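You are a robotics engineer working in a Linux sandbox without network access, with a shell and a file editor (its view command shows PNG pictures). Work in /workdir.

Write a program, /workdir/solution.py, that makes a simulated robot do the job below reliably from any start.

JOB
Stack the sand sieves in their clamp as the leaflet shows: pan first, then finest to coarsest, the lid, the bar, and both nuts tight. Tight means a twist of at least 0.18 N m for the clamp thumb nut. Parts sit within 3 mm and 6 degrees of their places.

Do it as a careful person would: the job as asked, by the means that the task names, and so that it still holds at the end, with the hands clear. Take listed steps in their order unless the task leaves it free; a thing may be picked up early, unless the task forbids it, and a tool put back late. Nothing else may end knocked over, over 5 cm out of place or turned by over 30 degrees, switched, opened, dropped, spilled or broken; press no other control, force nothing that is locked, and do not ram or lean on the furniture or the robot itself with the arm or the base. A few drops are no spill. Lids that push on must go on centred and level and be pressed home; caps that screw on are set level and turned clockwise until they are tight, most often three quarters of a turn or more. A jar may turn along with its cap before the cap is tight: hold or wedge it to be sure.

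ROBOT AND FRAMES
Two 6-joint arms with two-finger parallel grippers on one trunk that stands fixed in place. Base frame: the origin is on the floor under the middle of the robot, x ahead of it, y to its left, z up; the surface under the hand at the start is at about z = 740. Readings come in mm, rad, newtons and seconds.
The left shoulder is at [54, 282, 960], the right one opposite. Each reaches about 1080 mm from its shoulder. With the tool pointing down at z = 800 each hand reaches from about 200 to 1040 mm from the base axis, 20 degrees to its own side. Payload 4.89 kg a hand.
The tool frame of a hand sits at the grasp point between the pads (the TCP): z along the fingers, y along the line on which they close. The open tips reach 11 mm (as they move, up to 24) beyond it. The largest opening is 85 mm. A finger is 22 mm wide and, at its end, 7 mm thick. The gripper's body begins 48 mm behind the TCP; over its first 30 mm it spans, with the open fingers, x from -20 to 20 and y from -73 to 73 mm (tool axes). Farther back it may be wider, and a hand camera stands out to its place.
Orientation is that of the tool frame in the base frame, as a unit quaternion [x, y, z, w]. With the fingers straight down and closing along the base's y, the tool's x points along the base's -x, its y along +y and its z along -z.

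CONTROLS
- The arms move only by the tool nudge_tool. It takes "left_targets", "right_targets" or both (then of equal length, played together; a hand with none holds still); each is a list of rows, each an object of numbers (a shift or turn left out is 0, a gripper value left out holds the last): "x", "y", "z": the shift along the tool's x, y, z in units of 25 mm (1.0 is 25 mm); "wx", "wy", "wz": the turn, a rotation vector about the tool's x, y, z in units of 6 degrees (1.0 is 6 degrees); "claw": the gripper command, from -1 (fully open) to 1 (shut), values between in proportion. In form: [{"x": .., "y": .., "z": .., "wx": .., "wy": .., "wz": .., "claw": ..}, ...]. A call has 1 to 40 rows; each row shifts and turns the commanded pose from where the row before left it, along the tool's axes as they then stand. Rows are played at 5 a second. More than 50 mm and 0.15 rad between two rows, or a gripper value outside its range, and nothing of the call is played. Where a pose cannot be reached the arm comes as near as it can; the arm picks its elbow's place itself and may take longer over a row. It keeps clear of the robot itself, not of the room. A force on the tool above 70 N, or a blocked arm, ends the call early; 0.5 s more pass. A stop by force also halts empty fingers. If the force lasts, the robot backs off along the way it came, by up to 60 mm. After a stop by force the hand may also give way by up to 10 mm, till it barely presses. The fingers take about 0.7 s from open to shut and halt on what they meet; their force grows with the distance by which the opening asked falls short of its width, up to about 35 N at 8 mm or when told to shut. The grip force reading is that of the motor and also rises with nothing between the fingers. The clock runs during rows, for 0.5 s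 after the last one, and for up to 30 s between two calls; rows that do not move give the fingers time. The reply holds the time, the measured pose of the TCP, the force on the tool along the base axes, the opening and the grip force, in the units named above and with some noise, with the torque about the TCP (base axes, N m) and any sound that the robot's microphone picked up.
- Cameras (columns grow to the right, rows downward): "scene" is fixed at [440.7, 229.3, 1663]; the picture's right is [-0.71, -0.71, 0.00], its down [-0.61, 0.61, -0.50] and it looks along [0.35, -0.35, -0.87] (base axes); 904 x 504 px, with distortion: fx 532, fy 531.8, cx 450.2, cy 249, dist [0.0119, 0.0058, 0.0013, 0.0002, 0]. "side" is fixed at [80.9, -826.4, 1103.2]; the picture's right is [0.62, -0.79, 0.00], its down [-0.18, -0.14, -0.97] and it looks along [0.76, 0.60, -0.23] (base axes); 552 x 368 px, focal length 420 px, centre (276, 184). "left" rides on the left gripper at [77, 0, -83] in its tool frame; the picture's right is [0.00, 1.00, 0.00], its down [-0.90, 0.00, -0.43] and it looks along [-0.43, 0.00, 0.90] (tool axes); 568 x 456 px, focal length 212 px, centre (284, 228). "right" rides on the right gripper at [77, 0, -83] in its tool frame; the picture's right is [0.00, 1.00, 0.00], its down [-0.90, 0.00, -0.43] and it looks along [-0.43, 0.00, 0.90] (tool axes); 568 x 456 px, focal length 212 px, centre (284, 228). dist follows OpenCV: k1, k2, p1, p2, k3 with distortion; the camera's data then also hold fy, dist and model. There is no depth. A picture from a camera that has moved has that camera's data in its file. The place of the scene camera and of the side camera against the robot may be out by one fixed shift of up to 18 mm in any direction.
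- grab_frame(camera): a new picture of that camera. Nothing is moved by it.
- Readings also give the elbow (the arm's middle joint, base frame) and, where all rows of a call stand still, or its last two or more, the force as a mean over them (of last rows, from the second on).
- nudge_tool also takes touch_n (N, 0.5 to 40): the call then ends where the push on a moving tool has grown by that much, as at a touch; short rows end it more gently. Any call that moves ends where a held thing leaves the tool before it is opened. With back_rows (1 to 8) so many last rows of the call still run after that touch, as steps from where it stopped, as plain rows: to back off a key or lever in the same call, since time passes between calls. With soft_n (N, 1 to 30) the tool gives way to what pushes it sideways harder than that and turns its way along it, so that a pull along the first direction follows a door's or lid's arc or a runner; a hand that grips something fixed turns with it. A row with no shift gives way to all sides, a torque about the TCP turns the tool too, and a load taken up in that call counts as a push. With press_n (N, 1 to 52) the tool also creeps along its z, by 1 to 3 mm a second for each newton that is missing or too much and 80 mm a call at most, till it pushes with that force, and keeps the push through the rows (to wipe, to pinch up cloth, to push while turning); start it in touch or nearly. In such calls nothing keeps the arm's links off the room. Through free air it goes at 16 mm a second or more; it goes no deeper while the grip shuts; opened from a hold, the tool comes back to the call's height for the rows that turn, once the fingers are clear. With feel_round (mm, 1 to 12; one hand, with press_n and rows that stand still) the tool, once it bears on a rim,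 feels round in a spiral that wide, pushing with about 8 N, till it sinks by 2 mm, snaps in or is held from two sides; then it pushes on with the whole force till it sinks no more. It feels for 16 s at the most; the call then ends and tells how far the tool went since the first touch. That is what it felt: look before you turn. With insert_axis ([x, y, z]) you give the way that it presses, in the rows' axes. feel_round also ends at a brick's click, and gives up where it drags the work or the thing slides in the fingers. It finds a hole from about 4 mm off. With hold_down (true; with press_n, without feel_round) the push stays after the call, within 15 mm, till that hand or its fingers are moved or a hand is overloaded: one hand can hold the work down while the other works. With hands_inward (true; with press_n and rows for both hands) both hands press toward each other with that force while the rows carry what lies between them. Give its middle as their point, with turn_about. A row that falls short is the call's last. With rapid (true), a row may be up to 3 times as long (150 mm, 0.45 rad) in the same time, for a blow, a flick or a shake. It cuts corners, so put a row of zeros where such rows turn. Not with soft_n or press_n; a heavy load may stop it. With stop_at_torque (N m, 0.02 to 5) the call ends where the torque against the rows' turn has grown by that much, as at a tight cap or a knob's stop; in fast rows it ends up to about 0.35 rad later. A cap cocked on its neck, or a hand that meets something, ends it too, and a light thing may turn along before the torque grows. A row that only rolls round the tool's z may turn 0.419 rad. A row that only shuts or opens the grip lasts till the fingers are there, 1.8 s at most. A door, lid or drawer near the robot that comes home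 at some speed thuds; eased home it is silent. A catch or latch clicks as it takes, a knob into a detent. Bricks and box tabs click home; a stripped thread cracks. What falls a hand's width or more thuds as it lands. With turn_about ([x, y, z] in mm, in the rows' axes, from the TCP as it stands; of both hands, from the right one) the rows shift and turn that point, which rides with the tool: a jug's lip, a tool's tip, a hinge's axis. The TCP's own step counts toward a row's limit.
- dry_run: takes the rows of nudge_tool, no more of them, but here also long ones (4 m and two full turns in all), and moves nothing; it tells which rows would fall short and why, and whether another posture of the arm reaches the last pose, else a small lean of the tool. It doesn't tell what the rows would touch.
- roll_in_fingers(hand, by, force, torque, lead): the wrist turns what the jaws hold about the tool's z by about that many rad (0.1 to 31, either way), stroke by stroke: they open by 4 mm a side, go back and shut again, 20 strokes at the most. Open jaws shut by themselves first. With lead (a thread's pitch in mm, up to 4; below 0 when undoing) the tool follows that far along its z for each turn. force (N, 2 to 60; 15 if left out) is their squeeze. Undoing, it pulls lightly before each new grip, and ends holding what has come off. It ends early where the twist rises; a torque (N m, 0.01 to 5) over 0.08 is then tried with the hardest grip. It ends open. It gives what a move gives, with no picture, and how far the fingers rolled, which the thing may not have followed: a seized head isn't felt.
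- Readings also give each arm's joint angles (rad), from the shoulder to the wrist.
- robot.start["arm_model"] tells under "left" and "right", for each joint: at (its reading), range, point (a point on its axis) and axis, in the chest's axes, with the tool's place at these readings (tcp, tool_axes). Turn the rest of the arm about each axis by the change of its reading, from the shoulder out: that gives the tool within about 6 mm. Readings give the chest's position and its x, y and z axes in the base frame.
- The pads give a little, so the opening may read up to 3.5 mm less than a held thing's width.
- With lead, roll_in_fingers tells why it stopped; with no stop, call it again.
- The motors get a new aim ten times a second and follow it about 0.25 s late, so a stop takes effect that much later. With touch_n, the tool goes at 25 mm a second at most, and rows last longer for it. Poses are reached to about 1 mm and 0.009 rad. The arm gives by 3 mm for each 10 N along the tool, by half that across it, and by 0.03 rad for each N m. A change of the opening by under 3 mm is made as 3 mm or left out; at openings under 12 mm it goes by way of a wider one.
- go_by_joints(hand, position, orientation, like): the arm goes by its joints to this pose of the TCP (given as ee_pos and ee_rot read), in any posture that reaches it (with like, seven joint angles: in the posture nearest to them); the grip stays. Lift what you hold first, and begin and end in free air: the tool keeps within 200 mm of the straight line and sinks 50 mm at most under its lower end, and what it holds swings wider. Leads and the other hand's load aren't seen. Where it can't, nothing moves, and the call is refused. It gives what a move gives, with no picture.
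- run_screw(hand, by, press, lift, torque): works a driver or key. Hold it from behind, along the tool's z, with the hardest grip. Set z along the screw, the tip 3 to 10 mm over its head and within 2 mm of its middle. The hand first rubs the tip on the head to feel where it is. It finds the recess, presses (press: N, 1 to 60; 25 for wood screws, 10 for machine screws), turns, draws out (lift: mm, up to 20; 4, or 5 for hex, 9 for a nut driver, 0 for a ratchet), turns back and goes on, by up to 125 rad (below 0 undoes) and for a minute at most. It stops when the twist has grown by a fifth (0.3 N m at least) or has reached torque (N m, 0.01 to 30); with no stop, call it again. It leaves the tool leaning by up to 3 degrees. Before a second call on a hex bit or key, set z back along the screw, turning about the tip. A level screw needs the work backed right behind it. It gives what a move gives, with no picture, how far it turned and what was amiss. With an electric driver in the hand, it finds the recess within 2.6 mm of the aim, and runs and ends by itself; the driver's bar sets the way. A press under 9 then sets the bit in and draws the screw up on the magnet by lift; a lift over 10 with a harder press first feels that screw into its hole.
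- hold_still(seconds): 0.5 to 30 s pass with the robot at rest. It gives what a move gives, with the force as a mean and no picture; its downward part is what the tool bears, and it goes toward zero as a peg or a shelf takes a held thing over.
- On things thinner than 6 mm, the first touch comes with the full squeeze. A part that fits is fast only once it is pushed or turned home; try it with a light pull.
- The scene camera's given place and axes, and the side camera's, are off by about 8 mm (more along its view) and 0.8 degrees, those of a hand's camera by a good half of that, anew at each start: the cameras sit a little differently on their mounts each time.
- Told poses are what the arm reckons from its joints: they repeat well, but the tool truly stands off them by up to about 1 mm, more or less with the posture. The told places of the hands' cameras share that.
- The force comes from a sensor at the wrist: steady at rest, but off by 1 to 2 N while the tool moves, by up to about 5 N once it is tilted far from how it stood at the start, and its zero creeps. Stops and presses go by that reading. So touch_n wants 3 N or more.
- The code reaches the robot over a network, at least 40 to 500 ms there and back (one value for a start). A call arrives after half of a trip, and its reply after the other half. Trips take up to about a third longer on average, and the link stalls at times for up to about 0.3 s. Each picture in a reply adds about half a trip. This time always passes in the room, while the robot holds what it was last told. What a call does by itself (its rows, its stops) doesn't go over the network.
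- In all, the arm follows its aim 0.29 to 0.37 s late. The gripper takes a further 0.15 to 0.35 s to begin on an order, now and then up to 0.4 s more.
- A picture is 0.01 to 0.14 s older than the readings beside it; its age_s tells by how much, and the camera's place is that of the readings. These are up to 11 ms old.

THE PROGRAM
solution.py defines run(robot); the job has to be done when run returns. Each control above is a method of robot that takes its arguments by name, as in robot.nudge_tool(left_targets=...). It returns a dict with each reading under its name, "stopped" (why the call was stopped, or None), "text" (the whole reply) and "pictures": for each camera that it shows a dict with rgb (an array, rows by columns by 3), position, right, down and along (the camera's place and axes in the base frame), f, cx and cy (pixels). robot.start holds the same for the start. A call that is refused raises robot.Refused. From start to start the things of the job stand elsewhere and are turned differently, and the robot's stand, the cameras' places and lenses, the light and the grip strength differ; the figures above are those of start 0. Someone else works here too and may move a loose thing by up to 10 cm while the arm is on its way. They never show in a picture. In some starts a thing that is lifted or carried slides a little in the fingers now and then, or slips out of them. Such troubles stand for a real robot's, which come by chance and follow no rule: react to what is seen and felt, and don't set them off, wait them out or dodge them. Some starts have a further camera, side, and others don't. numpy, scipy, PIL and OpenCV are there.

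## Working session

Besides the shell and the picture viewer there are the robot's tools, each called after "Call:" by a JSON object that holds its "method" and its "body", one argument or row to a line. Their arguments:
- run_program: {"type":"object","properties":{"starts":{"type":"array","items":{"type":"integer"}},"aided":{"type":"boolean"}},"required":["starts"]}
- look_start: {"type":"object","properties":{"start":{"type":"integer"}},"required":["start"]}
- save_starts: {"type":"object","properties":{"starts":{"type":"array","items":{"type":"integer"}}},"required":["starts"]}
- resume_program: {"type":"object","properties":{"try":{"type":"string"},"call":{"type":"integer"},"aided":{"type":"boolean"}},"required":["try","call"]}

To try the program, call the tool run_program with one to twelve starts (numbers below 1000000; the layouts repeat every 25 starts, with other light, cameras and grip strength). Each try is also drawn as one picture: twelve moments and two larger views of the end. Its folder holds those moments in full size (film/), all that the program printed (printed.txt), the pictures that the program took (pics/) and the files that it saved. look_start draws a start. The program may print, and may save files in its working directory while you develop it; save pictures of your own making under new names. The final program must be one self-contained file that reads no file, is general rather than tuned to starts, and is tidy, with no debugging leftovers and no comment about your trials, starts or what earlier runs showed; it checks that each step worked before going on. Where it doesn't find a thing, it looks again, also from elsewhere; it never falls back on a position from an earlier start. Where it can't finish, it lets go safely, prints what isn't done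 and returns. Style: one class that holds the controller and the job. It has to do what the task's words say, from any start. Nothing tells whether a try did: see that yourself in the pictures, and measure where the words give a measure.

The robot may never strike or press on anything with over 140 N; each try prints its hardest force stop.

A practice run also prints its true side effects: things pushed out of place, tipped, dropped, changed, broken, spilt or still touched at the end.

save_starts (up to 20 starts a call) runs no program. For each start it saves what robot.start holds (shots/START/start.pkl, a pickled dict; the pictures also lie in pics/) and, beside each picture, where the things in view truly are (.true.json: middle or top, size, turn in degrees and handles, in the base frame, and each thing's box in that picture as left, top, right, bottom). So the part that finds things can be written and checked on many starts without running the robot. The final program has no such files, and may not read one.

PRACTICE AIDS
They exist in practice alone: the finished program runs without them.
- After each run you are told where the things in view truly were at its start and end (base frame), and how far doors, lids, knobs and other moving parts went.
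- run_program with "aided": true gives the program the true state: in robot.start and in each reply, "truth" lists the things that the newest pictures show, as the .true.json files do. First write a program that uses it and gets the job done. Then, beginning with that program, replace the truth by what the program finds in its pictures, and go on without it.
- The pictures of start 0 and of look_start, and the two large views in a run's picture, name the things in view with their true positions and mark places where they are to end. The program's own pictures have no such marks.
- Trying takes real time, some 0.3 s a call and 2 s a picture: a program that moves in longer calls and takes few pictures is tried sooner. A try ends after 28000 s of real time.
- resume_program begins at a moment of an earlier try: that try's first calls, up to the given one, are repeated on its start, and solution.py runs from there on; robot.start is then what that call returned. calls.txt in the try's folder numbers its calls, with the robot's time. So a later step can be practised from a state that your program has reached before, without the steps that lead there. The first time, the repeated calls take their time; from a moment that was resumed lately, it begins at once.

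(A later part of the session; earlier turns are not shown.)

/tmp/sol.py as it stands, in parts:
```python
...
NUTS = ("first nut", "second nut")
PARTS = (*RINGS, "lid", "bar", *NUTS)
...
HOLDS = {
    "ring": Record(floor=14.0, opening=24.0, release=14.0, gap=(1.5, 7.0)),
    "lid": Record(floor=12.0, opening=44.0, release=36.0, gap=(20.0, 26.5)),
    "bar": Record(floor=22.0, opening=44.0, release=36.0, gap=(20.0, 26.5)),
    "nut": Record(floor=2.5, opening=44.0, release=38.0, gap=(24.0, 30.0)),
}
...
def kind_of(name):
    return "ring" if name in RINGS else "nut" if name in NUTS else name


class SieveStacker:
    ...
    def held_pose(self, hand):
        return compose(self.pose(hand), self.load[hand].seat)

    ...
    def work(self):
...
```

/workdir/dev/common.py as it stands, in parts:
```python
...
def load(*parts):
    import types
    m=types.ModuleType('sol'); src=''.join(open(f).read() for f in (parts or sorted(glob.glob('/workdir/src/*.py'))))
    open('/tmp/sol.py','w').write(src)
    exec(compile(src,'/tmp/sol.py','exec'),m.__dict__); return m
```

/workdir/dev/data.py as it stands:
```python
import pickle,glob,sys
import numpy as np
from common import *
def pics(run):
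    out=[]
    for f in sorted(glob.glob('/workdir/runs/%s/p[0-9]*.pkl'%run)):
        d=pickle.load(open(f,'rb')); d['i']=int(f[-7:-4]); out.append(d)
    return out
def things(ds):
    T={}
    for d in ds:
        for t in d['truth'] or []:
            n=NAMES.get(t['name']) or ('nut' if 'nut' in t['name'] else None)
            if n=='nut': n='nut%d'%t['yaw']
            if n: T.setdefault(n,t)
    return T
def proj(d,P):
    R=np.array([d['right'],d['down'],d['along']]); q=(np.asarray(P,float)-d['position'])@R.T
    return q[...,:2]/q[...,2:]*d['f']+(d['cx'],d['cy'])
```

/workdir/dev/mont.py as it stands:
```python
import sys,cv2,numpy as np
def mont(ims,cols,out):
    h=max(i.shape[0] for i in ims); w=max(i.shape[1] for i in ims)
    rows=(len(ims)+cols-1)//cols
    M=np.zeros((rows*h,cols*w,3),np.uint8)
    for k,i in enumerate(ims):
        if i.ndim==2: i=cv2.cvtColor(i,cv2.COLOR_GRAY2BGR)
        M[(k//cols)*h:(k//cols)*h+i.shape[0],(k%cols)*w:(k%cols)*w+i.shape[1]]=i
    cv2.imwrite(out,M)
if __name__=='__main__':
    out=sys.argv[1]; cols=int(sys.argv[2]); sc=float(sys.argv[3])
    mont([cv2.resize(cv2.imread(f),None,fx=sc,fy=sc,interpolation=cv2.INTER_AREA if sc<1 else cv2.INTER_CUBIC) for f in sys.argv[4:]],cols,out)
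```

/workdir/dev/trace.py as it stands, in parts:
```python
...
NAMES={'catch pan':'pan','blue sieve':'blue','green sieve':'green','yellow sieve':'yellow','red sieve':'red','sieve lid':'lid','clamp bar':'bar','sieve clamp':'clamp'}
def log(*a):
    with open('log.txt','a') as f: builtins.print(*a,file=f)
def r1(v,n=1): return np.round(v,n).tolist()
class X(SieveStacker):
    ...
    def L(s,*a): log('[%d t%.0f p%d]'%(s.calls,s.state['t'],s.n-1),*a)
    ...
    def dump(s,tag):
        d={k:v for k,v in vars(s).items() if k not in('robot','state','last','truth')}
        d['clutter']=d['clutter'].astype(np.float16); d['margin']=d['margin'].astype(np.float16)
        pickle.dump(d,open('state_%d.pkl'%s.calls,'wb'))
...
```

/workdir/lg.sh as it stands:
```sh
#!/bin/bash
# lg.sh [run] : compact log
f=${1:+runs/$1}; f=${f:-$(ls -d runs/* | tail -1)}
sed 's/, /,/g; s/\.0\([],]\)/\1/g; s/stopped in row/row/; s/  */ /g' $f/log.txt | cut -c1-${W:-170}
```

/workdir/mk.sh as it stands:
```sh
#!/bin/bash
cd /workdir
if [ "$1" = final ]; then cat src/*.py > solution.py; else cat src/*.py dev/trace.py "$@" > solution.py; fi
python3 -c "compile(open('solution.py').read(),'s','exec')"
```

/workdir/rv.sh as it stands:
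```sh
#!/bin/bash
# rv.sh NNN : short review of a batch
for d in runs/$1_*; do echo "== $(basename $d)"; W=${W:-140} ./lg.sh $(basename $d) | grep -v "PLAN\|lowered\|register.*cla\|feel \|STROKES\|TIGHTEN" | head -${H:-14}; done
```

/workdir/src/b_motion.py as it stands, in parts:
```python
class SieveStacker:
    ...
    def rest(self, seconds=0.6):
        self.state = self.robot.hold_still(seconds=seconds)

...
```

```bash
cd /workdir && H=10 ./rv.sh 028; W=170 ./lg.sh 028_start142 | tail -48
```

```text
== 028_start107
[26 t47 p11] register pan(721,-322)0.68 gre(745,-529)0.87 red(941,-329)0.80 lid(751,8)0.99 yel(838,250)0.62 fir(874,17)0.96 bar(696,-155)0.9
[72 t124 p21] see check_load blue OK q0.57 n41 d [-2.8,-0.1,0.7] [-0.8,0.5,0] at [996.8,85.3,810.6] tilt 1.0 true [997,85,827] 1 -85.0
[103 t166 p27] see watch_clamp clamp NO q0.50 n38 d [0,0.1,0] [-0,0,-0] at [888.2,-148.1,740] tilt 0.0 true [887,-148,841] 0 2.0
[175 t270 p43] see check_load yellow OK q0.67 n44 d [2.5,0.1,-0.6] [-0.2,-3.9,0] at [890,-150.1,848.1] tilt 4.0 true [889,-149,865] 4 23.0
[207 t313 p49] see check_load red OK q0.88 n46 d [0.2,0.1,-3] [-0.2,-0.5,0] at [888.7,-148.3,956.9] tilt 0.4 true [888,-149,974] 0 -114.0
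[338 t537 p74] stroke fir 107 of 106 -> 860 h5.8 F [-5,-6,1] 28.0 None
[344 t550 p74] stroke fir 108 of 106 -> 969 h5.8 F [-5,-7,1] 27.2 None
[360 t594 p74] stroke fir 109 of 106 -> 1399 h5.8 F [-6,-7,1] 27.2 None
[526 t1007 p88] END 9 - - 3 20 4 0 1166s
== 028_start117
[26 t49 p11] register pan(668,-406)0.62 yel(694,270)0.88 red(821,-337)0.87 gre(872,-538)0.86 blu(830,70)0.78 fir(652,-160)0.99 lid(916,213)0
[515 t1059 p84] END 9 - - 1 1 1 6 1258s
== 028_start118
[26 t50 p11] register pan(677,-486)0.54 gre(698,-729)0.93 red(917,-576)0.83 blu(797,-93)0.82 fir(779,-604)0.98 fir(938,-200)0.98 bar(731,-29
[52 t105 p23] register pan(677,-486)0.60 gre(698,-729)0.91 red(917,-576)0.86 blu(797,-93)0.83 yel(956,57)0.64 fir(938,-200)0.98 fir(779,-604
[166 t314 p49] see take yellow NO q0.05 n3 d [3.8,-2.3,-0] [-0,0,-0] at [704.6,96.9,740] tilt 0.0 true [647,124,757] 0 73.0
[167 t315 p49] SEARCH yellow take gap 24.0
[171 t321 p51] register yel(648,123)0.67 lid(623,-73)0.89
[238 t431 p68] STOP travel row 10 (right hand): the held thing left the tool; the commanded pose is now the measured one F [-0.2,0.4,-0.6] g
[238 t431 p68] SOUND ['heard: thud']
[240 t434 p68] SEARCH lid check_load gap 35.8
[244 t441 p70] register fir(938,-200)0.98 bar(730,-298)0.97 lid(617,-69)0.96
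[292 t528 p81] see check_load bar OK q0.87 n74 d [-0.8,0,-7.7] [-0,-0.6,-0.1] at [887.1,-342.3,936] tilt 0.8 true [887,-342,953] 1 -175.0
== 028_start119
[26 t48 p11] register pan(701,-484)0.55 gre(763,-699)0.94 yel(724,108)0.87 red(865,-436)0.86 blu(886,-15)0.75 bar(740,-271)0.98 fir(816,-576
[98 t169 p27] see take green NO q0.02 n0 d [-5.9,-0.7,0] [0,-0,-0] at [758.3,-699.7,740] tilt 0.0 true [824,-711,757] 0 162.0
[99 t170 p27] SEARCH green take gap 23.9
[114 t196 p33] see check_load green OK q0.63 n33 d [-0.8,0.5,-5.3] [-0.3,0.5,-0] at [916.2,-240,953.8] tilt 0.9 true [917,-240,971] 1 -99.0
[150 t247 p40] see check_load yellow OK q0.97 n53 d [0.4,0.4,-3.4] [0.1,-0.1,0] at [724.5,109.1,807.3] tilt 0.1 true [725,108,824] 0 -149.0
[248 t392 p61] see check_load bar OK q0.59 n49 d [3.8,0.6,1.7] [-0.6,-2.2,0] at [740.9,-261.2,811.7] tilt 2.3 true [742,-272,827] 0 97.0
[251 t401 p62] see check_load bar OK q0.67 n55 d [-2.2,-0.1,-2] [0.2,1.7,-0.2] at [917.9,-241.5,942.2] tilt 1.6 true [922,-229,959] 2 -105.0
[264 t440 p64] see check_load bar OK q0.65 n54 d [3.3,-0,2.2] [0,-2.8,0.1] at [918.2,-228.8,915.5] tilt 4.1 true [921,-218,933] 4 -98.0
[277 t495 p66] see check_load bar OK q0.63 n52 d [5.5,0,3.7] [-0,-1.8,-0] at [920.8,-224.2,915.1] tilt 3.3 true [923,-218,933] 4 -100.0
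[281 t499 p67] see check_load bar OK q0.77 n56 d [4.7,0,1.6] [0,-1.7,0] at [920,-233.6,932] tilt 1.9 true [922,-231,948] 1 -104.0
== 028_start132
[26 t49 p11] register pan(722,-322)0.68 gre(745,-528)0.92 red(942,-329)0.81 yel(839,251)0.68 lid(752,8)0.98 bar(697,-154)0.98 blu(1000,85)0.
[68 t129 p21] see check_load blue OK q0.58 n41 d [-2.2,0.5,1.7] [-1.5,-0,0] at [998.4,86.1,811] tilt 1.5 true [998,86,828] 1 -84.0
[208 t333 p49] see take red NO q0.09 n4 d [-4.6,1.1,-0] [0,-0,-0] at [937.1,-327.2,740] tilt 0.0 true [924,-276,757] 0 -95.0
[209 t335 p49] SEARCH red take gap 23.9
[551 t1091 p94] stroke fir 114 of 110 -> 2395 h-0.1 F [-6,-10,1] 28.1 None
[557 t1108 p94] END 9 - - 10 3 10 15 1278s
== 028_start142
[26 t48 p11] register pan(668,-407)0.61 gre(872,-538)0.81 red(821,-338)0.78 yel(694,269)0.76 blu(830,69)0.68 fir(652,-161)0.98 lid(917,212)0
[58 t104 p20] see take blue NO q0.02 n1 d [5.7,1.4,0] [-0,0,0] at [836,70.4,740] tilt 0.0 true [783,125,757] 0 -89.0
[59 t105 p20] SEARCH blue take gap 24.1
[167 t266 p46] see check_load red OK q0.91 n45 d [0.2,0.2,-2.5] [-0.1,-0.6,0] at [821.5,-337.1,808.1] tilt 0.6 true [821,-337,825] 1 -62.0
[193 t307 p51] see take lid OK q0.97 n70 d [0.6,2.8,-0] [-0,0,-0] at [917.3,212.8,740] tilt 0.0 true [917,213,753] 0 156.0
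[236 t369 p61] see check_load bar OK q0.82 n70 d [-1.8,-0.1,-7.2] [-0,-0.9,0.1] at [896.7,-119.6,936.3] tilt 0.7 true [898,-118,953] 0 63.0
[258 t400 p66] see check_load bar OK q0.83 n72 d [3.5,0,-0.1] [-0,-1.2,0.1] at [896.2,-119.4,897.5] tilt 0.3 true [897,-119,914] 0 63.0
[358 t623 p77] SEARCH second nut check_load gap 38.1
[414 t718 p99] see leave second nut OK q0.73 n23 d [-1.2,-0.3,-2.1] [-0.3,0.3,0] at [929.2,-52.6,934.9] tilt 0.4 true [930,-53,944] 180 -41.
[418 t727 p100] see reach_nut second nut OK q0.70 n23 d [-1.4,-4.4,-0.5] [0,-0,-0] at [928.8,-57.6,936.5] tilt 0.0 true [930,-53,944] 180 -4
== 028_start143
[26 t51 p11] register pan(677,-485)0.50 gre(699,-728)0.92 blu(797,-91)0.81 red(917,-574)0.78 bar(730,-296)0.97 lid(623,-71)0.94 fir(937,-199
[60 t119 p19] see take blue NO q0.03 n2 d [-4.5,9,-0] [-0,-0,0] at [792.1,-82.5,740] tilt 0.0 true [829,-165,757] 0 -72.0
[61 t120 p19] SEARCH blue take gap 24.2
[505 t1094 p89] END 9 - - 1 10 1 1 1231s
== 028_start144
[26 t48 p11] register pan(701,-484)0.53 gre(764,-700)0.95 yel(724,108)0.86 red(866,-436)0.85 blu(886,-15)0.71 lid(725,-77)1.00 bar(741,-271)
[482 t962 p82] END 9 - - 1 11 0 2 1110s
[247 t384 p63] feel ['the right tool went since the first touch: [-0.7,-0.8,-14.1]']
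[248 t388 p63] feel ['the right tool went since the first touch: [-0.2,0.2,-5.5]']
[257 t400 p65] feel ['the right tool went since the first touch: [-0.6,-1.6,-22.7]']
[258 t400 p66] see check_load bar OK q0.83 n72 d [3.5,0,-0.1] [-0,-1.2,0.1] at [896.2,-119.4,897.5] tilt 0.3 true [897,-119,914] 0 63.0
[263 t405 p67] PLAN first nut ('right','lean',20,15,20,False,'cost 1.9') 0.1s
[263 t405 p67] PLAN second nut ('left','lean',38,-45,-30,False,'cost 4.3') 0.1s
[263 t405 p67] PLAN first nut ('right','lean',0,15,10,False,'cost 0.4') 0.1s
[263 t405 p67] PLAN second nut ('left','lean',30,-45,-30,False,'cost 3.4') 0.1s
[263 t405 p67] PLAN first nut ('right','lean',0,15,10,False,'cost 0.4') 0.1s
[292 t439 p74] STROKES first nut right lean 0 100.0 180.0
[347 t604 p75] PLAN second nut ('left','lean',30,-45,-30,False,'cost 3.4') 0.1s
[358 t623 p77] SEARCH second nut check_load gap 38.1
[362 t628 p79] register cla(896,-119)0.95
[364 t634 p80] register cla(896,-119)0.95
[390 t683 p92] register cla(896,-119)0.93 fir(948,71)0.78
[390 t683 p92] PLAN second nut ('left','lean',30,-15,-30,False,'cost 3.3') 0.1s
[409 t714 p97] feel ['the left tool went since the first touch: [-2.7,1.4,-5.1]']
[414 t718 p99] see leave second nut OK q0.73 n23 d [-1.2,-0.3,-2.1] [-0.3,0.3,0] at [929.2,-52.6,934.9] tilt 0.4 true [930,-53,944] 180 -41.0
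[415 t719 p99] STROKES second nut right lean 30 70.0 100.0
[418 t727 p100] see reach_nut second nut OK q0.70 n23 d [-1.4,-4.4,-0.5] [0,-0,-0] at [928.8,-57.6,936.5] tilt 0.0 true [930,-53,944] 180 -41.0
[420 t734 p100] stroke sec 94 of 96 -> 94 h5.5 F [2,9,-0] 27.2 None
[426 t747 p100] stroke sec 94 of 96 -> 188 h5.5 F [1,9,-0] 27.2 None
[429 t756 p100] stroke sec 94 of 96 -> 282 h5.5 F [2,10,-0] 27.2 None
[434 t768 p101] stroke sec 0 of 96 -> 282 h5.2 F [1,1,1] 0.0 the held thing left t
[442 t780 p102] stroke sec 0 of 96 -> 282 h5.4 F [1,1,1] 0.0 the held thing left t
[447 t787 p103] stroke sec 0 of 96 -> 282 h5.1 F [1,1,1] 0.0 the held thing left t
[454 t796 p104] stroke sec 0 of 96 -> 282 h5.4 F [2,-1,1] 0.0 the held thing left t
[459 t805 p105] stroke sec 0 of 96 -> 282 h5.3 F [0,2,1] 0.0 the held thing left t
[464 t815 p106] stroke sec 94 of 96 -> 375 h5.2 F [5,12,-1] 27.2 None
[470 t830 p107] stroke sec 93 of 97 -> 469 h5.0 F [5,12,-0] 26.9 None
[478 t846 p108] stroke sec 95 of 97 -> 563 h4.9 F [3,11,0] 27.2 None
[483 t860 p109] stroke sec 0 of 97 -> 563 h4.5 F [-4,6,9] 0.0 None
[489 t874 p110] stroke sec 94 of 97 -> 658 h4.6 F [3,12,-1] 27.2 None
[494 t886 p111] stroke sec 0 of 97 -> 658 h4.2 F [1,1,0] 0.0 the held thing left t
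[499 t894 p112] stroke sec 0 of 97 -> 658 h4.3 F [1,1,1] 0.0 the held thing left t
[504 t904 p113] stroke sec 94 of 97 -> 752 h4.2 F [4,13,-1] 27.2 None
[509 t918 p114] stroke sec 94 of 97 -> 846 h4.0 F [2,12,-1] 26.9 None
[515 t933 p115] stroke sec 95 of 97 -> 941 h3.7 F [4,14,-0] 27.2 None
[520 t944 p116] stroke sec 0 of 98 -> 941 h3.6 F [1,0,0] 0.0 the held thing left t
[525 t954 p117] stroke sec 95 of 98 -> 1036 h3.5 F [4,11,-1] 27.2 None
[532 t970 p118] stroke sec 95 of 98 -> 1131 h3.2 F [5,14,-1] 27.2 None
[537 t984 p119] stroke sec 96 of 98 -> 1227 h2.9 F [5,13,-1] 27.2 None
[545 t999 p120] stroke sec 0 of 99 -> 1227 h2.5 F [1,1,0] 0.0 the held thing left t
[550 t1010 p121] stroke sec 95 of 99 -> 1322 h2.7 F [6,15,-0] 26.9 None
[555 t1024 p122] stroke sec 96 of 99 -> 1418 h2.2 F [7,15,-1] 27.2 None
[560 t1036 p123] stroke sec 0 of 100 -> 1418 h2.1 F [1,2,0] 0.0 the held thing left t
[566 t1047 p124] stroke sec 97 of 100 -> 1514 h2.0 F [5,15,-1] 27.2 None
[568 t1053 p124] END 9 1127s
```

```bash
cd /workdir/dev && cat rig.py pk.py; W=190 ../lg.sh 028_start119 | sed -n '/PLAN bar/,/PLAN first/p'
```

```text
from data import *
import cv2,types
from mont import mont
np.set_printoptions(precision=2,suppress=True,linewidth=220)
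M=load()
globals().update({k:v for k,v in M.__dict__.items() if not k.startswith('__')})
FLAT=ON_TABLE
class Fake:
    def __init__(s): s.start=pickle.load(open('/workdir/shots/0/start.pkl','rb'))
    def grab_frame(s,camera): return {'pictures':{camera:s.d}}
def new(): return SieveStacker(Fake())
def snap(S,d):
    S.robot.d=d; S.state=dict(S.state,**d['read']); v=S.snap(d['cam']); v.d=d; return v
def tpose(t):
    return vec(*t['centre'][:2],t['foot_top_z'][0] if t['tilt']==0 else t['centre'][2]-t['size'][2]/2),spin(t['yaw'])
def bgr(v,k=1): return cv2.resize(v.d['rgb'][:,:,::-1],None,fx=k,fy=k,interpolation=cv2.INTER_CUBIC)
def nm(n): return NUTS[0] if n.startswith('nut') else n
def overlay(S,v,found,k=2):
    im=bgr(v,k)
    for vv,i,e in found:
        if vv is v:
            for p,n,o,w,m in zip(e.pixels,e.normals,e.offset,e.weight,e.miss):
                q=((p+n*(o-m))+.5)*k-.5; cv2.circle(im,tuple((q*16).round().astype(int)),16,(0,255,0) if w>.4 and abs(m)<1 else (255,0,255),-1,cv2.LINE_AA,4)
    return im
def truecal(run,tags=('survey',)):
    S=new(); ds=[d for d in pics(run) if d['cam'] in HANDS]; T=things([d for d in ds if d['tag']=='survey'])
    vs=[snap(S,d) for d in ds if d['tag'] in tags]
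    th=[Record(name=nm(n),pose=tpose(t),spread=FLAT,t=t) for n,t in T.items()]
    f=S.fit(vs,th,(9,4,2,2),True)
    return S,ds,vs,th,f
def learn(S,vs):
    for h in HANDS:
        got=[S.tints(v,CELLS[50:130,60:320]) for v in vs if v.hand==h]
        S.table_tint[h]=np.median(np.vstack([t[s] for t,s in got]),0)
def restore(run,k,nsurvey=12):
    st=int(run.split('start')[1]); F=Fake()
    import os
    if os.path.exists(f'/workdir/shots/{st}/start.pkl'): F.start=pickle.load(open(f'/workdir/shots/{st}/start.pkl','rb'))
    S=SieveStacker(F); get=lambda i:pickle.load(open(f'/workdir/runs/{run}/p{i:03d}.pkl','rb'))
    vs=[snap(S,get(i)) for i in range(nsurvey)]; learn(S,vs); S.register(S.detect(vs,True)); S.map_table(vs)
    d=get(k); vars(S).update(d['mem']); S.stacked=d['stacked']; S.state=dict(S.state,**d['read']); S.aim={h:S.pose(h) for h in HANDS}
    return S,vs
def at(run,k):
    S=new(); d=pickle.load(open(f'/workdir/runs/{run}/p{k:03d}.pkl','rb')); vars(S).update(d['mem']); S.stacked=d['stacked']; return S,snap(S,d)
import sys,cv2,pickle
sys.path.insert(0,'/workdir/dev')
from mont import mont
run=sys.argv[1]; cols=int(sys.argv[2]); ims=[]
for a in sys.argv[3:]:
    d=pickle.load(open('/workdir/runs/%s/p%03d.pkl'%(run,int(a.split(':')[0])),'rb'))
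    i=d['rgb'][:,:,::-1].copy()
    if ':' in a:
        x,y,w=map(int,a.split(':')[1].split(',')); i=cv2.resize(cv2.getRectSubPix(i,(w,int(w*.8)),(x,y)),(568,456),interpolation=cv2.INTER_CUBIC)
    cv2.putText(i,a+' '+str(d['tag']),(4,16),0,.55,(0,255,0),1); ims.append(i)
mont(ims,cols,'/workdir/pics/m.png')sed: can't read runs/028_start119/log.txt: No such file or directory
```

```bash
cd /workdir/dev && python3 pk.py 028_start142 3 76 77 93 94 99 100
```

```text
(no output)
```

View /workdir/pics/m.png

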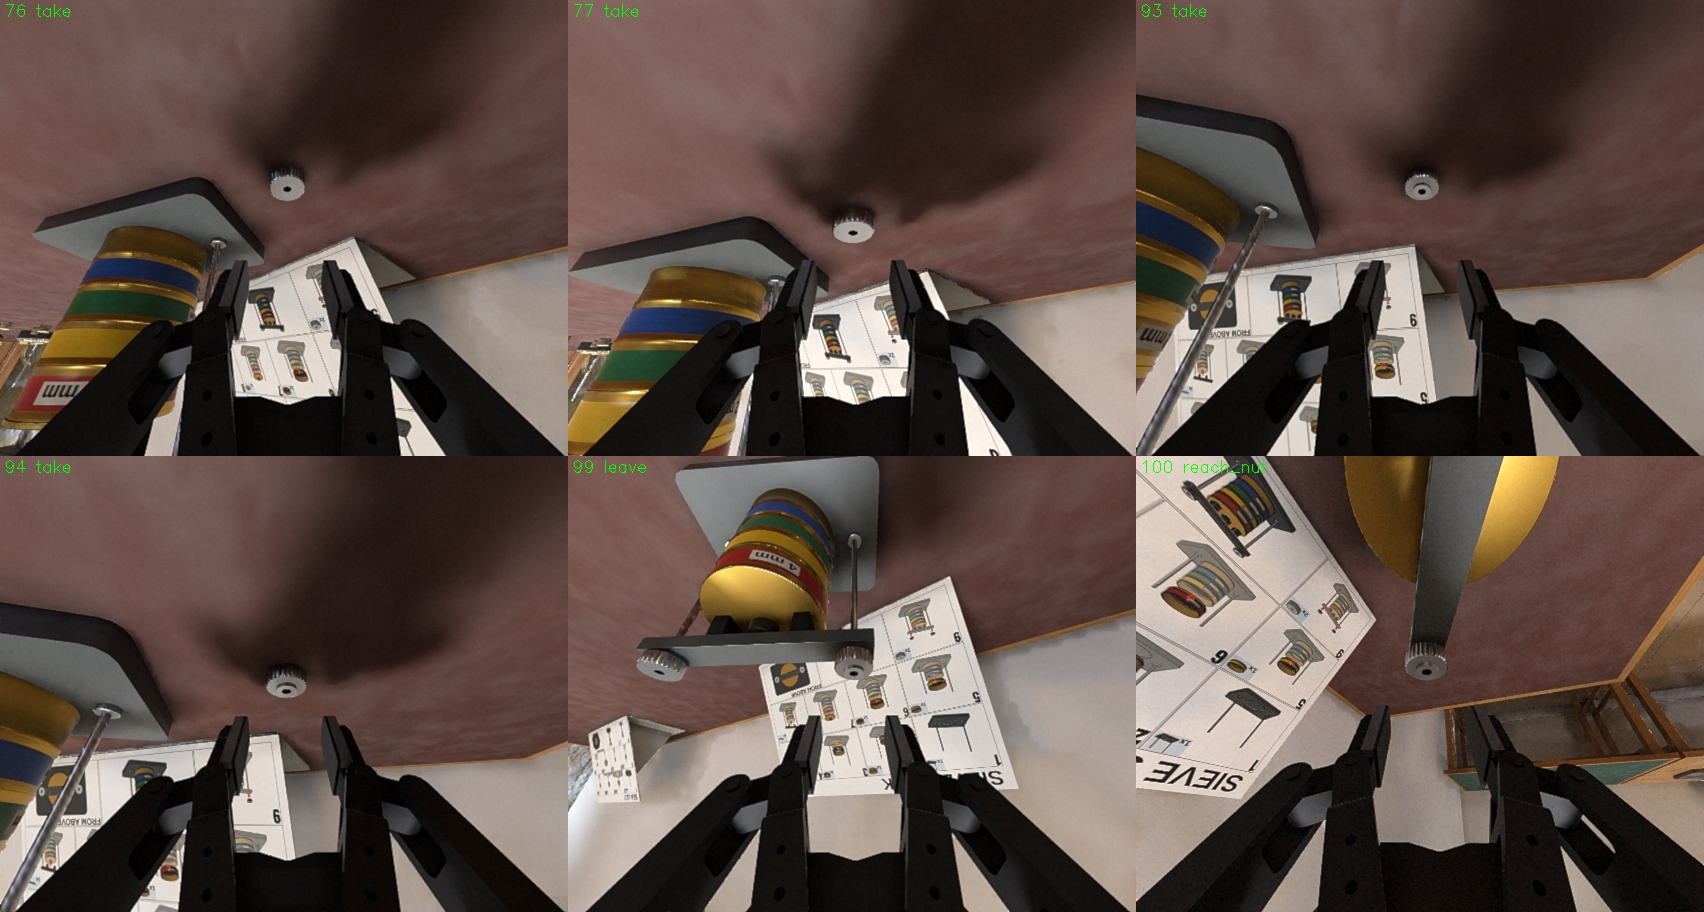

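```bash
cd /workdir && grep -H "left the tool\|SEARCH.*check_load\|SOUND" runs/0{19,2[0-8]}_*/log.txt | grep -v "stroke" | sed 's/runs.//; s/log.txt//; s/the commanded pose is now the measured one//' | cut -c1-170; W=190 ./lg.sh 028_start119 | sed -n '/PLAN bar/,/PLAN first/p'; ls runs/028_start142 | grep -v "^p[0-9]"; sed -n 352,360p runs/028_start142/calls.txt | cut -c1-200
```

```text
021_start82/:[1028 t1541 p11]    STOP tighten stopped in row 3 (right hand): the held thing left the tool;  F [0.6, -0.1, 1.1] gap 0.0
021_start82/:[1285 t1852 p11]    STOP tighten stopped in row 3 (right hand): the held thing left the tool;  F [0.5, 0.1, 1.2] gap 0.0
026_start105/:[196 t321 p49]    STOP rise stopped in row 4 (right hand): the held thing left the tool;  F [-0.6, 0.2, -0.9] gap 0.0
026_start105/:[198 t324 p49] SEARCH lid check_load gap 36.0
026_start112/:[101 t203 p27]    STOP rise stopped in row 4 (right hand): the held thing left the tool;  F [-0.1, 0.5, -0.8] gap 0.0
026_start112/:[103 t206 p27] SEARCH green check_load gap 14.0
026_start112/:[247 t476 p66]    STOP rise stopped in row 4 (right hand): the held thing left the tool;  F [0.1, 0.4, -1.2] gap 0.0
026_start112/:[249 t480 p66] SEARCH bar check_load gap 36.0
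026_start113/:[130 t231 p38]    STOP rise stopped in row 4 (right hand): the held thing left the tool;  F [0.2, -0.5, 0.7] gap 0.0
026_start113/:[132 t234 p38] SEARCH yellow check_load gap 14.0
026_start115/:[231 t382 p55]    STOP rise stopped in row 4 (right hand): the held thing left the tool;  F [-0.4, 0.4, -0.1] gap 0.0
026_start115/:[233 t385 p55] SEARCH bar check_load gap 35.9
028_start118/:[238 t431 p68]    STOP travel stopped in row 10 (right hand): the held thing left the tool;  F [-0.2, 0.4, -0.6] gap 0.0
028_start118/:[238 t431 p68]    SOUND ['heard: thud']
028_start118/:[240 t434 p68] SEARCH lid check_load gap 35.8
028_start142/:[358 t623 p77] SEARCH second nut check_load gap 38.1
[239 t377 p58] PLAN bar ('right','lean',10,277,75,False,'cost 2.9') 0.0s
[248 t392 p61] see check_load bar OK q0.59 n49 d [3.8,0.6,1.7] [-0.6,-2.2,0] at [740.9,-261.2,811.7] tilt 2.3 true [742,-272,827] 0 97.0
[251 t401 p62] see check_load bar OK q0.67 n55 d [-2.2,-0.1,-2] [0.2,1.7,-0.2] at [917.9,-241.5,942.2] tilt 1.6 true [922,-229,959] 2 -105.0
[261 t418 p63] feel ['the right tool went since the first touch: [1.2,3.2,-5.2]']
[262 t428 p63] feel ['the right tool went since the first touch: [6.4,8.6,0.1]']
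[263 t440 p63] feel ['the right tool went since the first touch: [-8,-5.7,-1]']
[264 t440 p64] see check_load bar OK q0.65 n54 d [3.3,-0,2.2] [0,-2.8,0.1] at [918.2,-228.8,915.5] tilt 4.1 true [921,-218,933] 4 -98.0
[274 t468 p65] feel ['the right tool went since the first touch: [-0.1,0.8,-2.5]']
[275 t478 p65] feel ['the right tool went since the first touch: [1,4.9,-5.2]']
[276 t495 p65] feel ['the right tool went since the first touch: [0.8,2.3,-0.7]']
[277 t495 p66] see check_load bar OK q0.63 n52 d [5.5,0,3.7] [-0,-1.8,-0] at [920.8,-224.2,915.1] tilt 3.3 true [923,-218,933] 4 -100.0
[281 t499 p67] see check_load bar OK q0.77 n56 d [4.7,0,1.6] [0,-1.7,0] at [920,-233.6,932] tilt 1.9 true [922,-231,948] 1 -104.0
[286 t510 p67] feel ['the right tool went since the first touch: [-1.3,-3.2,-14.2]']
[287 t516 p67] feel ['the right tool went since the first touch: [-0.2,-1.3,-8.6]']
[293 t521 p69] PLAN first nut ('right','lean',20,-15,10,False,'cost 1.9') 0.1s
calls.txt
film
film.png
log.txt
pics
printed.txt
solution.py
state_125.pkl
state_159.pkl
state_190.pkl
state_223.pkl
state_26.pkl
state_263.pkl
state_292.pkl
state_347.pkl
state_415.pkl
state_54.pkl
state_91.pkl
352 614.0 s grab_frame
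353 614.9 s nudge_tool
354 617.1 s nudge_tool
355 619.0 s nudge_tool
356 620.5 s nudge_tool
357 622.4 s nudge_tool
358 623.2 s nudge_tool
359 625.3 s nudge_tool
360 625.4 s grab_framegrep: runs/019_*/log.txt: No such file or directory
```

```bash
cd /workdir/dev && python3 pk.py 028_start119 3 59 60 61 62 64 67
```

```text
(no output)
```

View /workdir/pics/m.png

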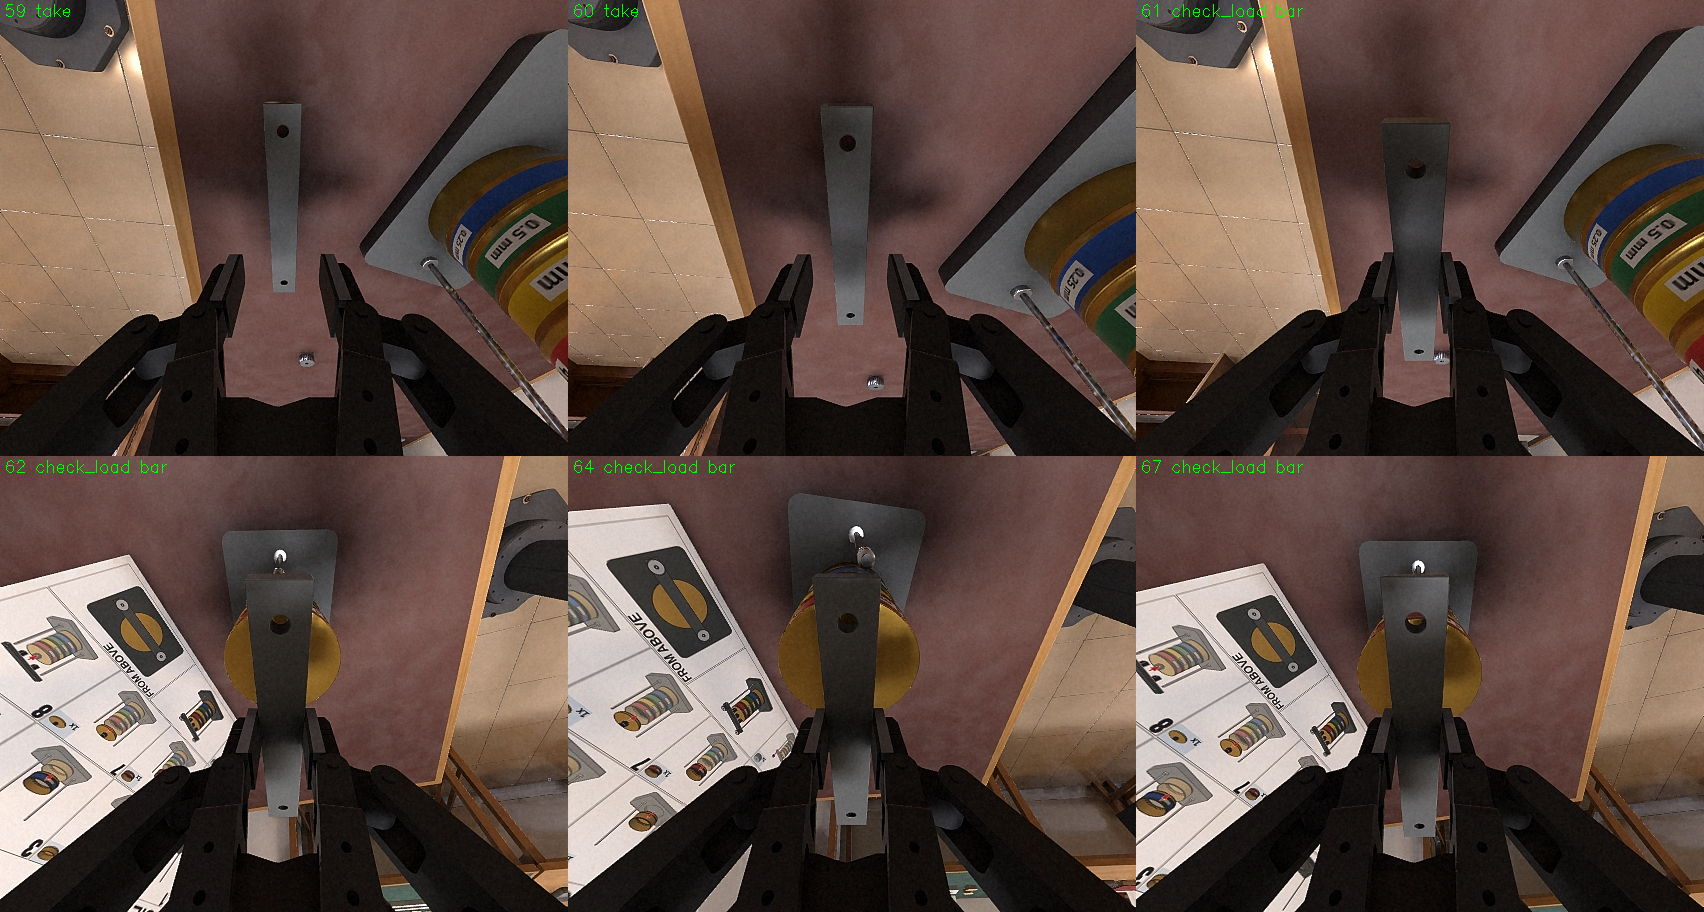

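```bash
cd /workdir && cat > dev/x6.py <<'E'

class D(X):
    WHO=PARTS
    def play(s,hand,poses,opening=None,free=True,**o):
        l=s.load[hand]; s.dropped=getattr(s,'dropped',[])
        if l and l.name in s.WHO and l.name not in s.dropped and len(poses)>5 and sys._getframe(3).f_code.co_name=='bring':
            s.dropped.append(l.name); rng=np.random.default_rng(int(abs(s.aim[hand][0][0])*1000)); k=int(rng.integers(1,len(poses)))
            super().play(hand,poses[:k]); h=s.held_pose(hand)[0]
            super().play(hand,(poses[k:]+poses[-1:]*4)[:4],HOLDS[kind_of(l.name)].release); s.rest(2); s.dump('d')
            s.L('DROP',l.name,k,len(poses),r1(h,0)); s.lost=l.name; return 'left'
        return super().play(hand,poses,opening,free,**o)
    def snap(s,hand):
        v=super().snap(hand); n=getattr(s,'lost',None)
        tr=[t for t in s.truth or [] if NAMES.get(t['name'])==n or (n in NUTS and 'nut' in t['name'])] if n else []
        if tr: s.L('   LIES',n,[(t['centre'],t['tilt']) for t in tr],'clamp',r1(s.clamp[0][:2],0)); s.lost=None
        return v
    def run_down(s,nut): pass
    def tighten(s): pass
def run(robot):
    s=D(robot)
    try: s.work()
    except Exception: log(traceback.format_exc()); raise
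    s.L('END',len(s.stacked))
E
./mk.sh dev/x6.py
```

```text
(no output)
```

Call:
{"method": "run_program", "body": {
  "starts": [150,151,152,153,154,155],
  "aided": true
}}

```text
start 150: the program ran to its end; ended at 300 s after 125 calls; force stops 0; side effects: none; picture: runs/029_start150/film.png
truly, at the start (base frame, mm): sieve clamp middle [865.0, -200.0, 841.0], turned -90.0 degrees; catch pan middle [722.0, -262.0, 757.0], turned 5.0 degrees; blue sieve middle [883.0, -27.0, 757.0], turned 89.0 degrees; green sieve middle [898.0, -658.0, 757.0], turned 59.0 degrees; yellow sieve middle [757.0, 136.0, 757.0], turned -60.0 degrees; red sieve middle [985.0, -386.0, 757.0], turned 164.0 degrees; sieve lid middle [719.0, -80.0, 753.0], turned 82.0 degrees; clamp bar middle [977.0, -62.0, 757.0], turned 85.0 degrees; clamp thumb nut middle [915.0, 125.0, 747.0], turned -102.0 degrees; clamp thumb nut middle [884.0, -390.0, 747.0], turned 132.0 degrees
truly, at the end (base frame, mm): sieve clamp middle [865.0, -200.0, 841.0], turned -90.0 degrees; catch pan middle [836.0, -214.0, 776.0], turned 82.0 degrees; blue sieve middle [883.0, -27.0, 757.0], turned 89.0 degrees; green sieve middle [898.0, -658.0, 757.0], turned 59.0 degrees; yellow sieve middle [757.0, 136.0, 757.0], turned -60.0 degrees; red sieve middle [985.0, -386.0, 757.0], turned 164.0 degrees; sieve lid middle [719.0, -80.0, 753.0], turned 82.0 degrees; clamp bar middle [977.0, -62.0, 757.0], turned 85.0 degrees; clamp thumb nut middle [915.0, 125.0, 747.0], turned -102.0 degrees; clamp thumb nut middle [884.0, -390.0, 747.0], turned 132.0 degrees
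Not done: can't find the pan any more. Not in place: pan, blue, green, yellow, red, lid, bar, first nut, second nut. The nuts are not known to be tight.

start 151: the program ran to its end; ended at 242 s after 125 calls; force stops 0; side effects: none; picture: runs/029_start151/film.png
truly, at the start (base frame, mm): sieve clamp middle [863.0, -125.0, 841.0], turned 23.0 degrees; catch pan middle [662.0, -342.0, 757.0], turned -72.0 degrees; blue sieve middle [836.0, 312.0, 757.0], turned -176.0 degrees; green sieve middle [753.0, -526.0, 757.0], turned -38.0 degrees; yellow sieve middle [659.0, 103.0, 757.0], turned -45.0 degrees; red sieve middle [925.0, -328.0, 757.0], turned 124.0 degrees; sieve lid middle [916.0, 167.0, 753.0], turned 14.0 degrees; clamp bar middle [808.0, 85.0, 757.0], turned -95.0 degrees; clamp thumb nut middle [623.0, 244.0, 747.0], turned 79.0 degrees; clamp thumb nut middle [763.0, -273.0, 747.0], turned 58.0 degrees
truly, at the end (base frame, mm): sieve clamp middle [863.0, -125.0, 841.0], turned 23.0 degrees; catch pan middle [852.0, -106.0, 776.0], turned -64.0 degrees; blue sieve middle [836.0, 312.0, 757.0], turned -176.0 degrees; green sieve middle [753.0, -526.0, 757.0], turned -38.0 degrees; yellow sieve middle [659.0, 103.0, 757.0], turned -45.0 degrees; red sieve middle [925.0, -328.0, 757.0], turned 124.0 degrees; sieve lid middle [916.0, 167.0, 753.0], turned 14.0 degrees; clamp bar middle [808.0, 85.0, 757.0], turned -95.0 degrees; clamp thumb nut middle [623.0, 244.0, 747.0], turned 79.0 degrees; clamp thumb nut middle [763.0, -273.0, 747.0], turned 58.0 degrees
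Not done: can't find the pan any more. Not in place: pan, blue, green, yellow, red, lid, bar, first nut, second nut. The nuts are not known to be tight.

start 152: the program ran to its end; ended at 268 s after 134 calls; force stops 0; side effects: none; picture: runs/029_start152/film.png
truly, at the start (base frame, mm): sieve clamp middle [855.0, -223.0, 841.0], turned 0.0 degrees; catch pan middle [758.0, -610.0, 757.0], turned -46.0 degrees; blue sieve middle [913.0, 197.0, 757.0], turned -162.0 degrees; green sieve middle [785.0, -406.0, 757.0], turned -178.0 degrees; yellow sieve middle [908.0, -16.0, 757.0], turned 88.0 degrees; red sieve middle [966.0, -666.0, 757.0], turned -166.0 degrees; sieve lid middle [756.0, -5.0, 753.0], turned 124.0 degrees; clamp bar middle [672.0, -364.0, 757.0], turned 97.0 degrees; clamp thumb nut middle [801.0, 233.0, 747.0], turned 3.0 degrees; clamp thumb nut middle [890.0, -522.0, 747.0], turned -17.0 degrees
truly, at the end (base frame, mm): sieve clamp middle [855.0, -223.0, 841.0], turned 0.0 degrees; catch pan middle [840.0, -239.0, 776.0], turned 2.0 degrees; blue sieve middle [913.0, 197.0, 757.0], turned -162.0 degrees; green sieve middle [785.0, -406.0, 757.0], turned -178.0 degrees; yellow sieve middle [908.0, -16.0, 757.0], turned 88.0 degrees; red sieve middle [966.0, -666.0, 757.0], turned -166.0 degrees; sieve lid middle [756.0, -5.0, 753.0], turned 124.0 degrees; clamp bar middle [672.0, -364.0, 757.0], turned 97.0 degrees; clamp thumb nut middle [801.0, 233.0, 747.0], turned 3.0 degrees; clamp thumb nut middle [890.0, -522.0, 747.0], turned -17.0 degrees
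Not done: can't find the pan any more. Not in place: pan, blue, green, yellow, red, lid, bar, first nut, second nut. The nuts are not known to be tight.

start 153: the program ran to its end; ended at 497 s after 281 calls; force stops 0; side effects: sieve green was dropped, not set down; sieve yellow was dropped, not set down; sieve pan was dropped, not set down; sieve blue was dropped, not set down; picture: runs/029_start153/film.png
truly, at the start (base frame, mm): sieve clamp middle [765.0, -236.0, 841.0], turned -98.0 degrees; catch pan middle [692.0, -456.0, 757.0], turned -74.0 degrees; blue sieve middle [832.0, -29.0, 757.0], turned -63.0 degrees; green sieve middle [717.0, -628.0, 757.0], turned 14.0 degrees; yellow sieve middle [694.0, 243.0, 757.0], turned -85.0 degrees; red sieve middle [872.0, -564.0, 757.0], turned -135.0 degrees; sieve lid middle [678.0, 52.0, 753.0], turned -78.0 degrees; clamp bar middle [637.0, -186.0, 757.0], turned 101.0 degrees; clamp thumb nut middle [819.0, 99.0, 747.0], turned -1.0 degrees; clamp thumb nut middle [921.0, -398.0, 747.0], turned 60.0 degrees
truly, at the end (base frame, mm): sieve clamp middle [765.0, -236.0, 841.0], turned -98.0 degrees; catch pan middle [765.0, -236.0, 769.0], turned 24.0 degrees; blue sieve middle [765.0, -237.0, 796.0], turned -11.0 degrees; green sieve middle [765.0, -236.0, 823.0], turned 129.0 degrees; yellow sieve middle [695.0, -161.0, 773.0], turned -27.0 degrees; red sieve middle [872.0, -564.0, 757.0], turned -135.0 degrees; sieve lid middle [678.0, 52.0, 753.0], turned -78.0 degrees; clamp bar middle [626.0, -188.0, 757.0], turned 111.0 degrees; clamp thumb nut middle [819.0, 99.0, 747.0], turned -1.0 degrees; clamp thumb nut middle [921.0, -398.0, 747.0], turned 60.0 degrees
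Not done: can't find the yellow any more. Not in place: yellow, red, lid, bar, first nut, second nut. The nuts are not known to be tight.

start 154: the program ran to its end; ended at 96 s after 47 calls; force stops 0; side effects: none; picture: runs/029_start154/film.png
truly, at the start (base frame, mm): sieve clamp middle [883.0, -267.0, 841.0], turned 102.0 degrees; catch pan middle [692.0, -505.0, 757.0], turned 91.0 degrees; blue sieve middle [819.0, -14.0, 757.0], turned -165.0 degrees; green sieve middle [743.0, -680.0, 757.0], turned -92.0 degrees; yellow sieve middle [731.0, 192.0, 757.0], turned -36.0 degrees; red sieve middle [901.0, -466.0, 757.0], turned 118.0 degrees; sieve lid middle [663.0, -85.0, 753.0], turned 160.0 degrees; clamp bar middle [693.0, -285.0, 757.0], turned -70.0 degrees; clamp thumb nut middle [885.0, 109.0, 747.0], turned -129.0 degrees; clamp thumb nut middle [962.0, -586.0, 747.0], turned 157.0 degrees
truly, at the end (base frame, mm): sieve clamp middle [883.0, -267.0, 841.0], turned 102.0 degrees; catch pan middle [795.0, -335.0, 768.0], turned -172.0 degrees; blue sieve middle [819.0, -14.0, 757.0], turned -165.0 degrees; green sieve middle [743.0, -680.0, 757.0], turned -92.0 degrees; yellow sieve middle [731.0, 192.0, 757.0], turned -36.0 degrees; red sieve middle [901.0, -466.0, 757.0], turned 118.0 degrees; sieve lid middle [663.0, -85.0, 753.0], turned 160.0 degrees; clamp bar middle [693.0, -285.0, 757.0], turned -70.0 degrees; clamp thumb nut middle [885.0, 109.0, 747.0], turned -129.0 degrees; clamp thumb nut middle [962.0, -586.0, 747.0], turned 157.0 degrees
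Not done: no hand can bring the pan to its place. Not in place: pan, blue, green, yellow, red, lid, bar, first nut, second nut. The nuts are not known to be tight.

start 155: the program ran to its end; ended at 349 s after 175 calls; force stops 0; side effects: none; picture: runs/029_start155/film.png
truly, at the start (base frame, mm): sieve clamp middle [856.0, -112.0, 841.0], turned 80.0 degrees; catch pan middle [782.0, -339.0, 757.0], turned -104.0 degrees; blue sieve middle [709.0, 246.0, 757.0], turned 137.0 degrees; green sieve middle [784.0, -593.0, 757.0], turned 102.0 degrees; yellow sieve middle [934.0, 248.0, 757.0], turned -48.0 degrees; red sieve middle [975.0, -337.0, 757.0], turned -16.0 degrees; sieve lid middle [751.0, 86.0, 753.0], turned -69.0 degrees; clamp bar middle [665.0, -137.0, 757.0], turned 104.0 degrees; clamp thumb nut middle [623.0, 4.0, 747.0], turned 146.0 degrees; clamp thumb nut middle [674.0, -358.0, 747.0], turned -85.0 degrees
truly, at the end (base frame, mm): sieve clamp middle [856.0, -112.0, 841.0], turned 80.0 degrees; catch pan middle [857.0, -112.0, 769.0], turned -59.0 degrees; blue sieve middle [766.0, -39.0, 768.0], turned 148.0 degrees; green sieve middle [784.0, -593.0, 757.0], turned 102.0 degrees; yellow sieve middle [934.0, 248.0, 757.0], turned -48.0 degrees; red sieve middle [975.0, -337.0, 757.0], turned -16.0 degrees; sieve lid middle [751.0, 86.0, 753.0], turned -69.0 degrees; clamp bar middle [665.0, -137.0, 757.0], turned 104.0 degrees; clamp thumb nut middle [623.0, 4.0, 747.0], turned 146.0 degrees; clamp thumb nut middle [674.0, -358.0, 747.0], turned -85.0 degrees
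Not done: can't find the blue any more. Not in place: blue, green, yellow, red, lid, bar, first nut, second nut. The nuts are not known to be tight.
```

```bash
cd /workdir && for d in runs/029_*; do echo == $d; grep "DROP\|LIES\|END\|Error" $d/log.txt | sed 's/, /,/g; s/\.0\b//g' | cut -c1-140; done
```

```text
== runs/029_start150
[39 t91 p14] DROP pan 19 22 [827,-211,960]
[43 t98 p15]    LIES pan [([836,-214,776],0)] clamp [865,-200]
[125 t300 p53] END 0
== runs/029_start151
[39 t74 p14] DROP pan 19 20 [862,-124,960]
[43 t78 p15]    LIES pan [([852,-106,776],0)] clamp [862,-124]
[125 t242 p53] END 0
== runs/029_start152
[48 t92 p18] DROP pan 16 19 [853,-222,989]
[52 t97 p19]    LIES pan [([840,-239,776],0)] clamp [855,-223]
[134 t268 p57] END 0
== runs/029_start153
[39 t74 p14] DROP pan 5 24 [693,-456,959]
[43 t77 p15]    LIES pan [([689,-462,757],0)] clamp [765,-236]
[88 t152 p27] DROP blue 3 18 [809,-40,886]
[92 t157 p28]    LIES blue [([792,-43,757],0)] clamp [765,-236]
[134 t228 p39] DROP green 4 24 [698,-555,855]
[138 t233 p40]    LIES green [([684,-495,757],0)] clamp [764,-236]
[195 t324 p55] DROP yellow 15 24 [686,-130,942]
[199 t330 p56]    LIES yellow [([695,-161,773],21)] clamp [765,-236]
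[281 t497 p94] END 3
== runs/029_start154
[40 t78 p14] DROP pan 13 22 [808,-341,926]
[44 t85 p15]    LIES pan [([795,-335,768],15)] clamp [884,-267]
[47 t96 p16] END 0
== runs/029_start155
[39 t81 p14] DROP pan 12 22 [823,-252,986]
[43 t86 p15]    LIES pan [([811,-255,763],7)] clamp [857,-111]
[89 t165 p26] DROP blue 10 20 [771,-6,927]
[93 t171 p27]    LIES blue [([766,-39,768],14)] clamp [856,-111]
[175 t349 p65] END 1
```

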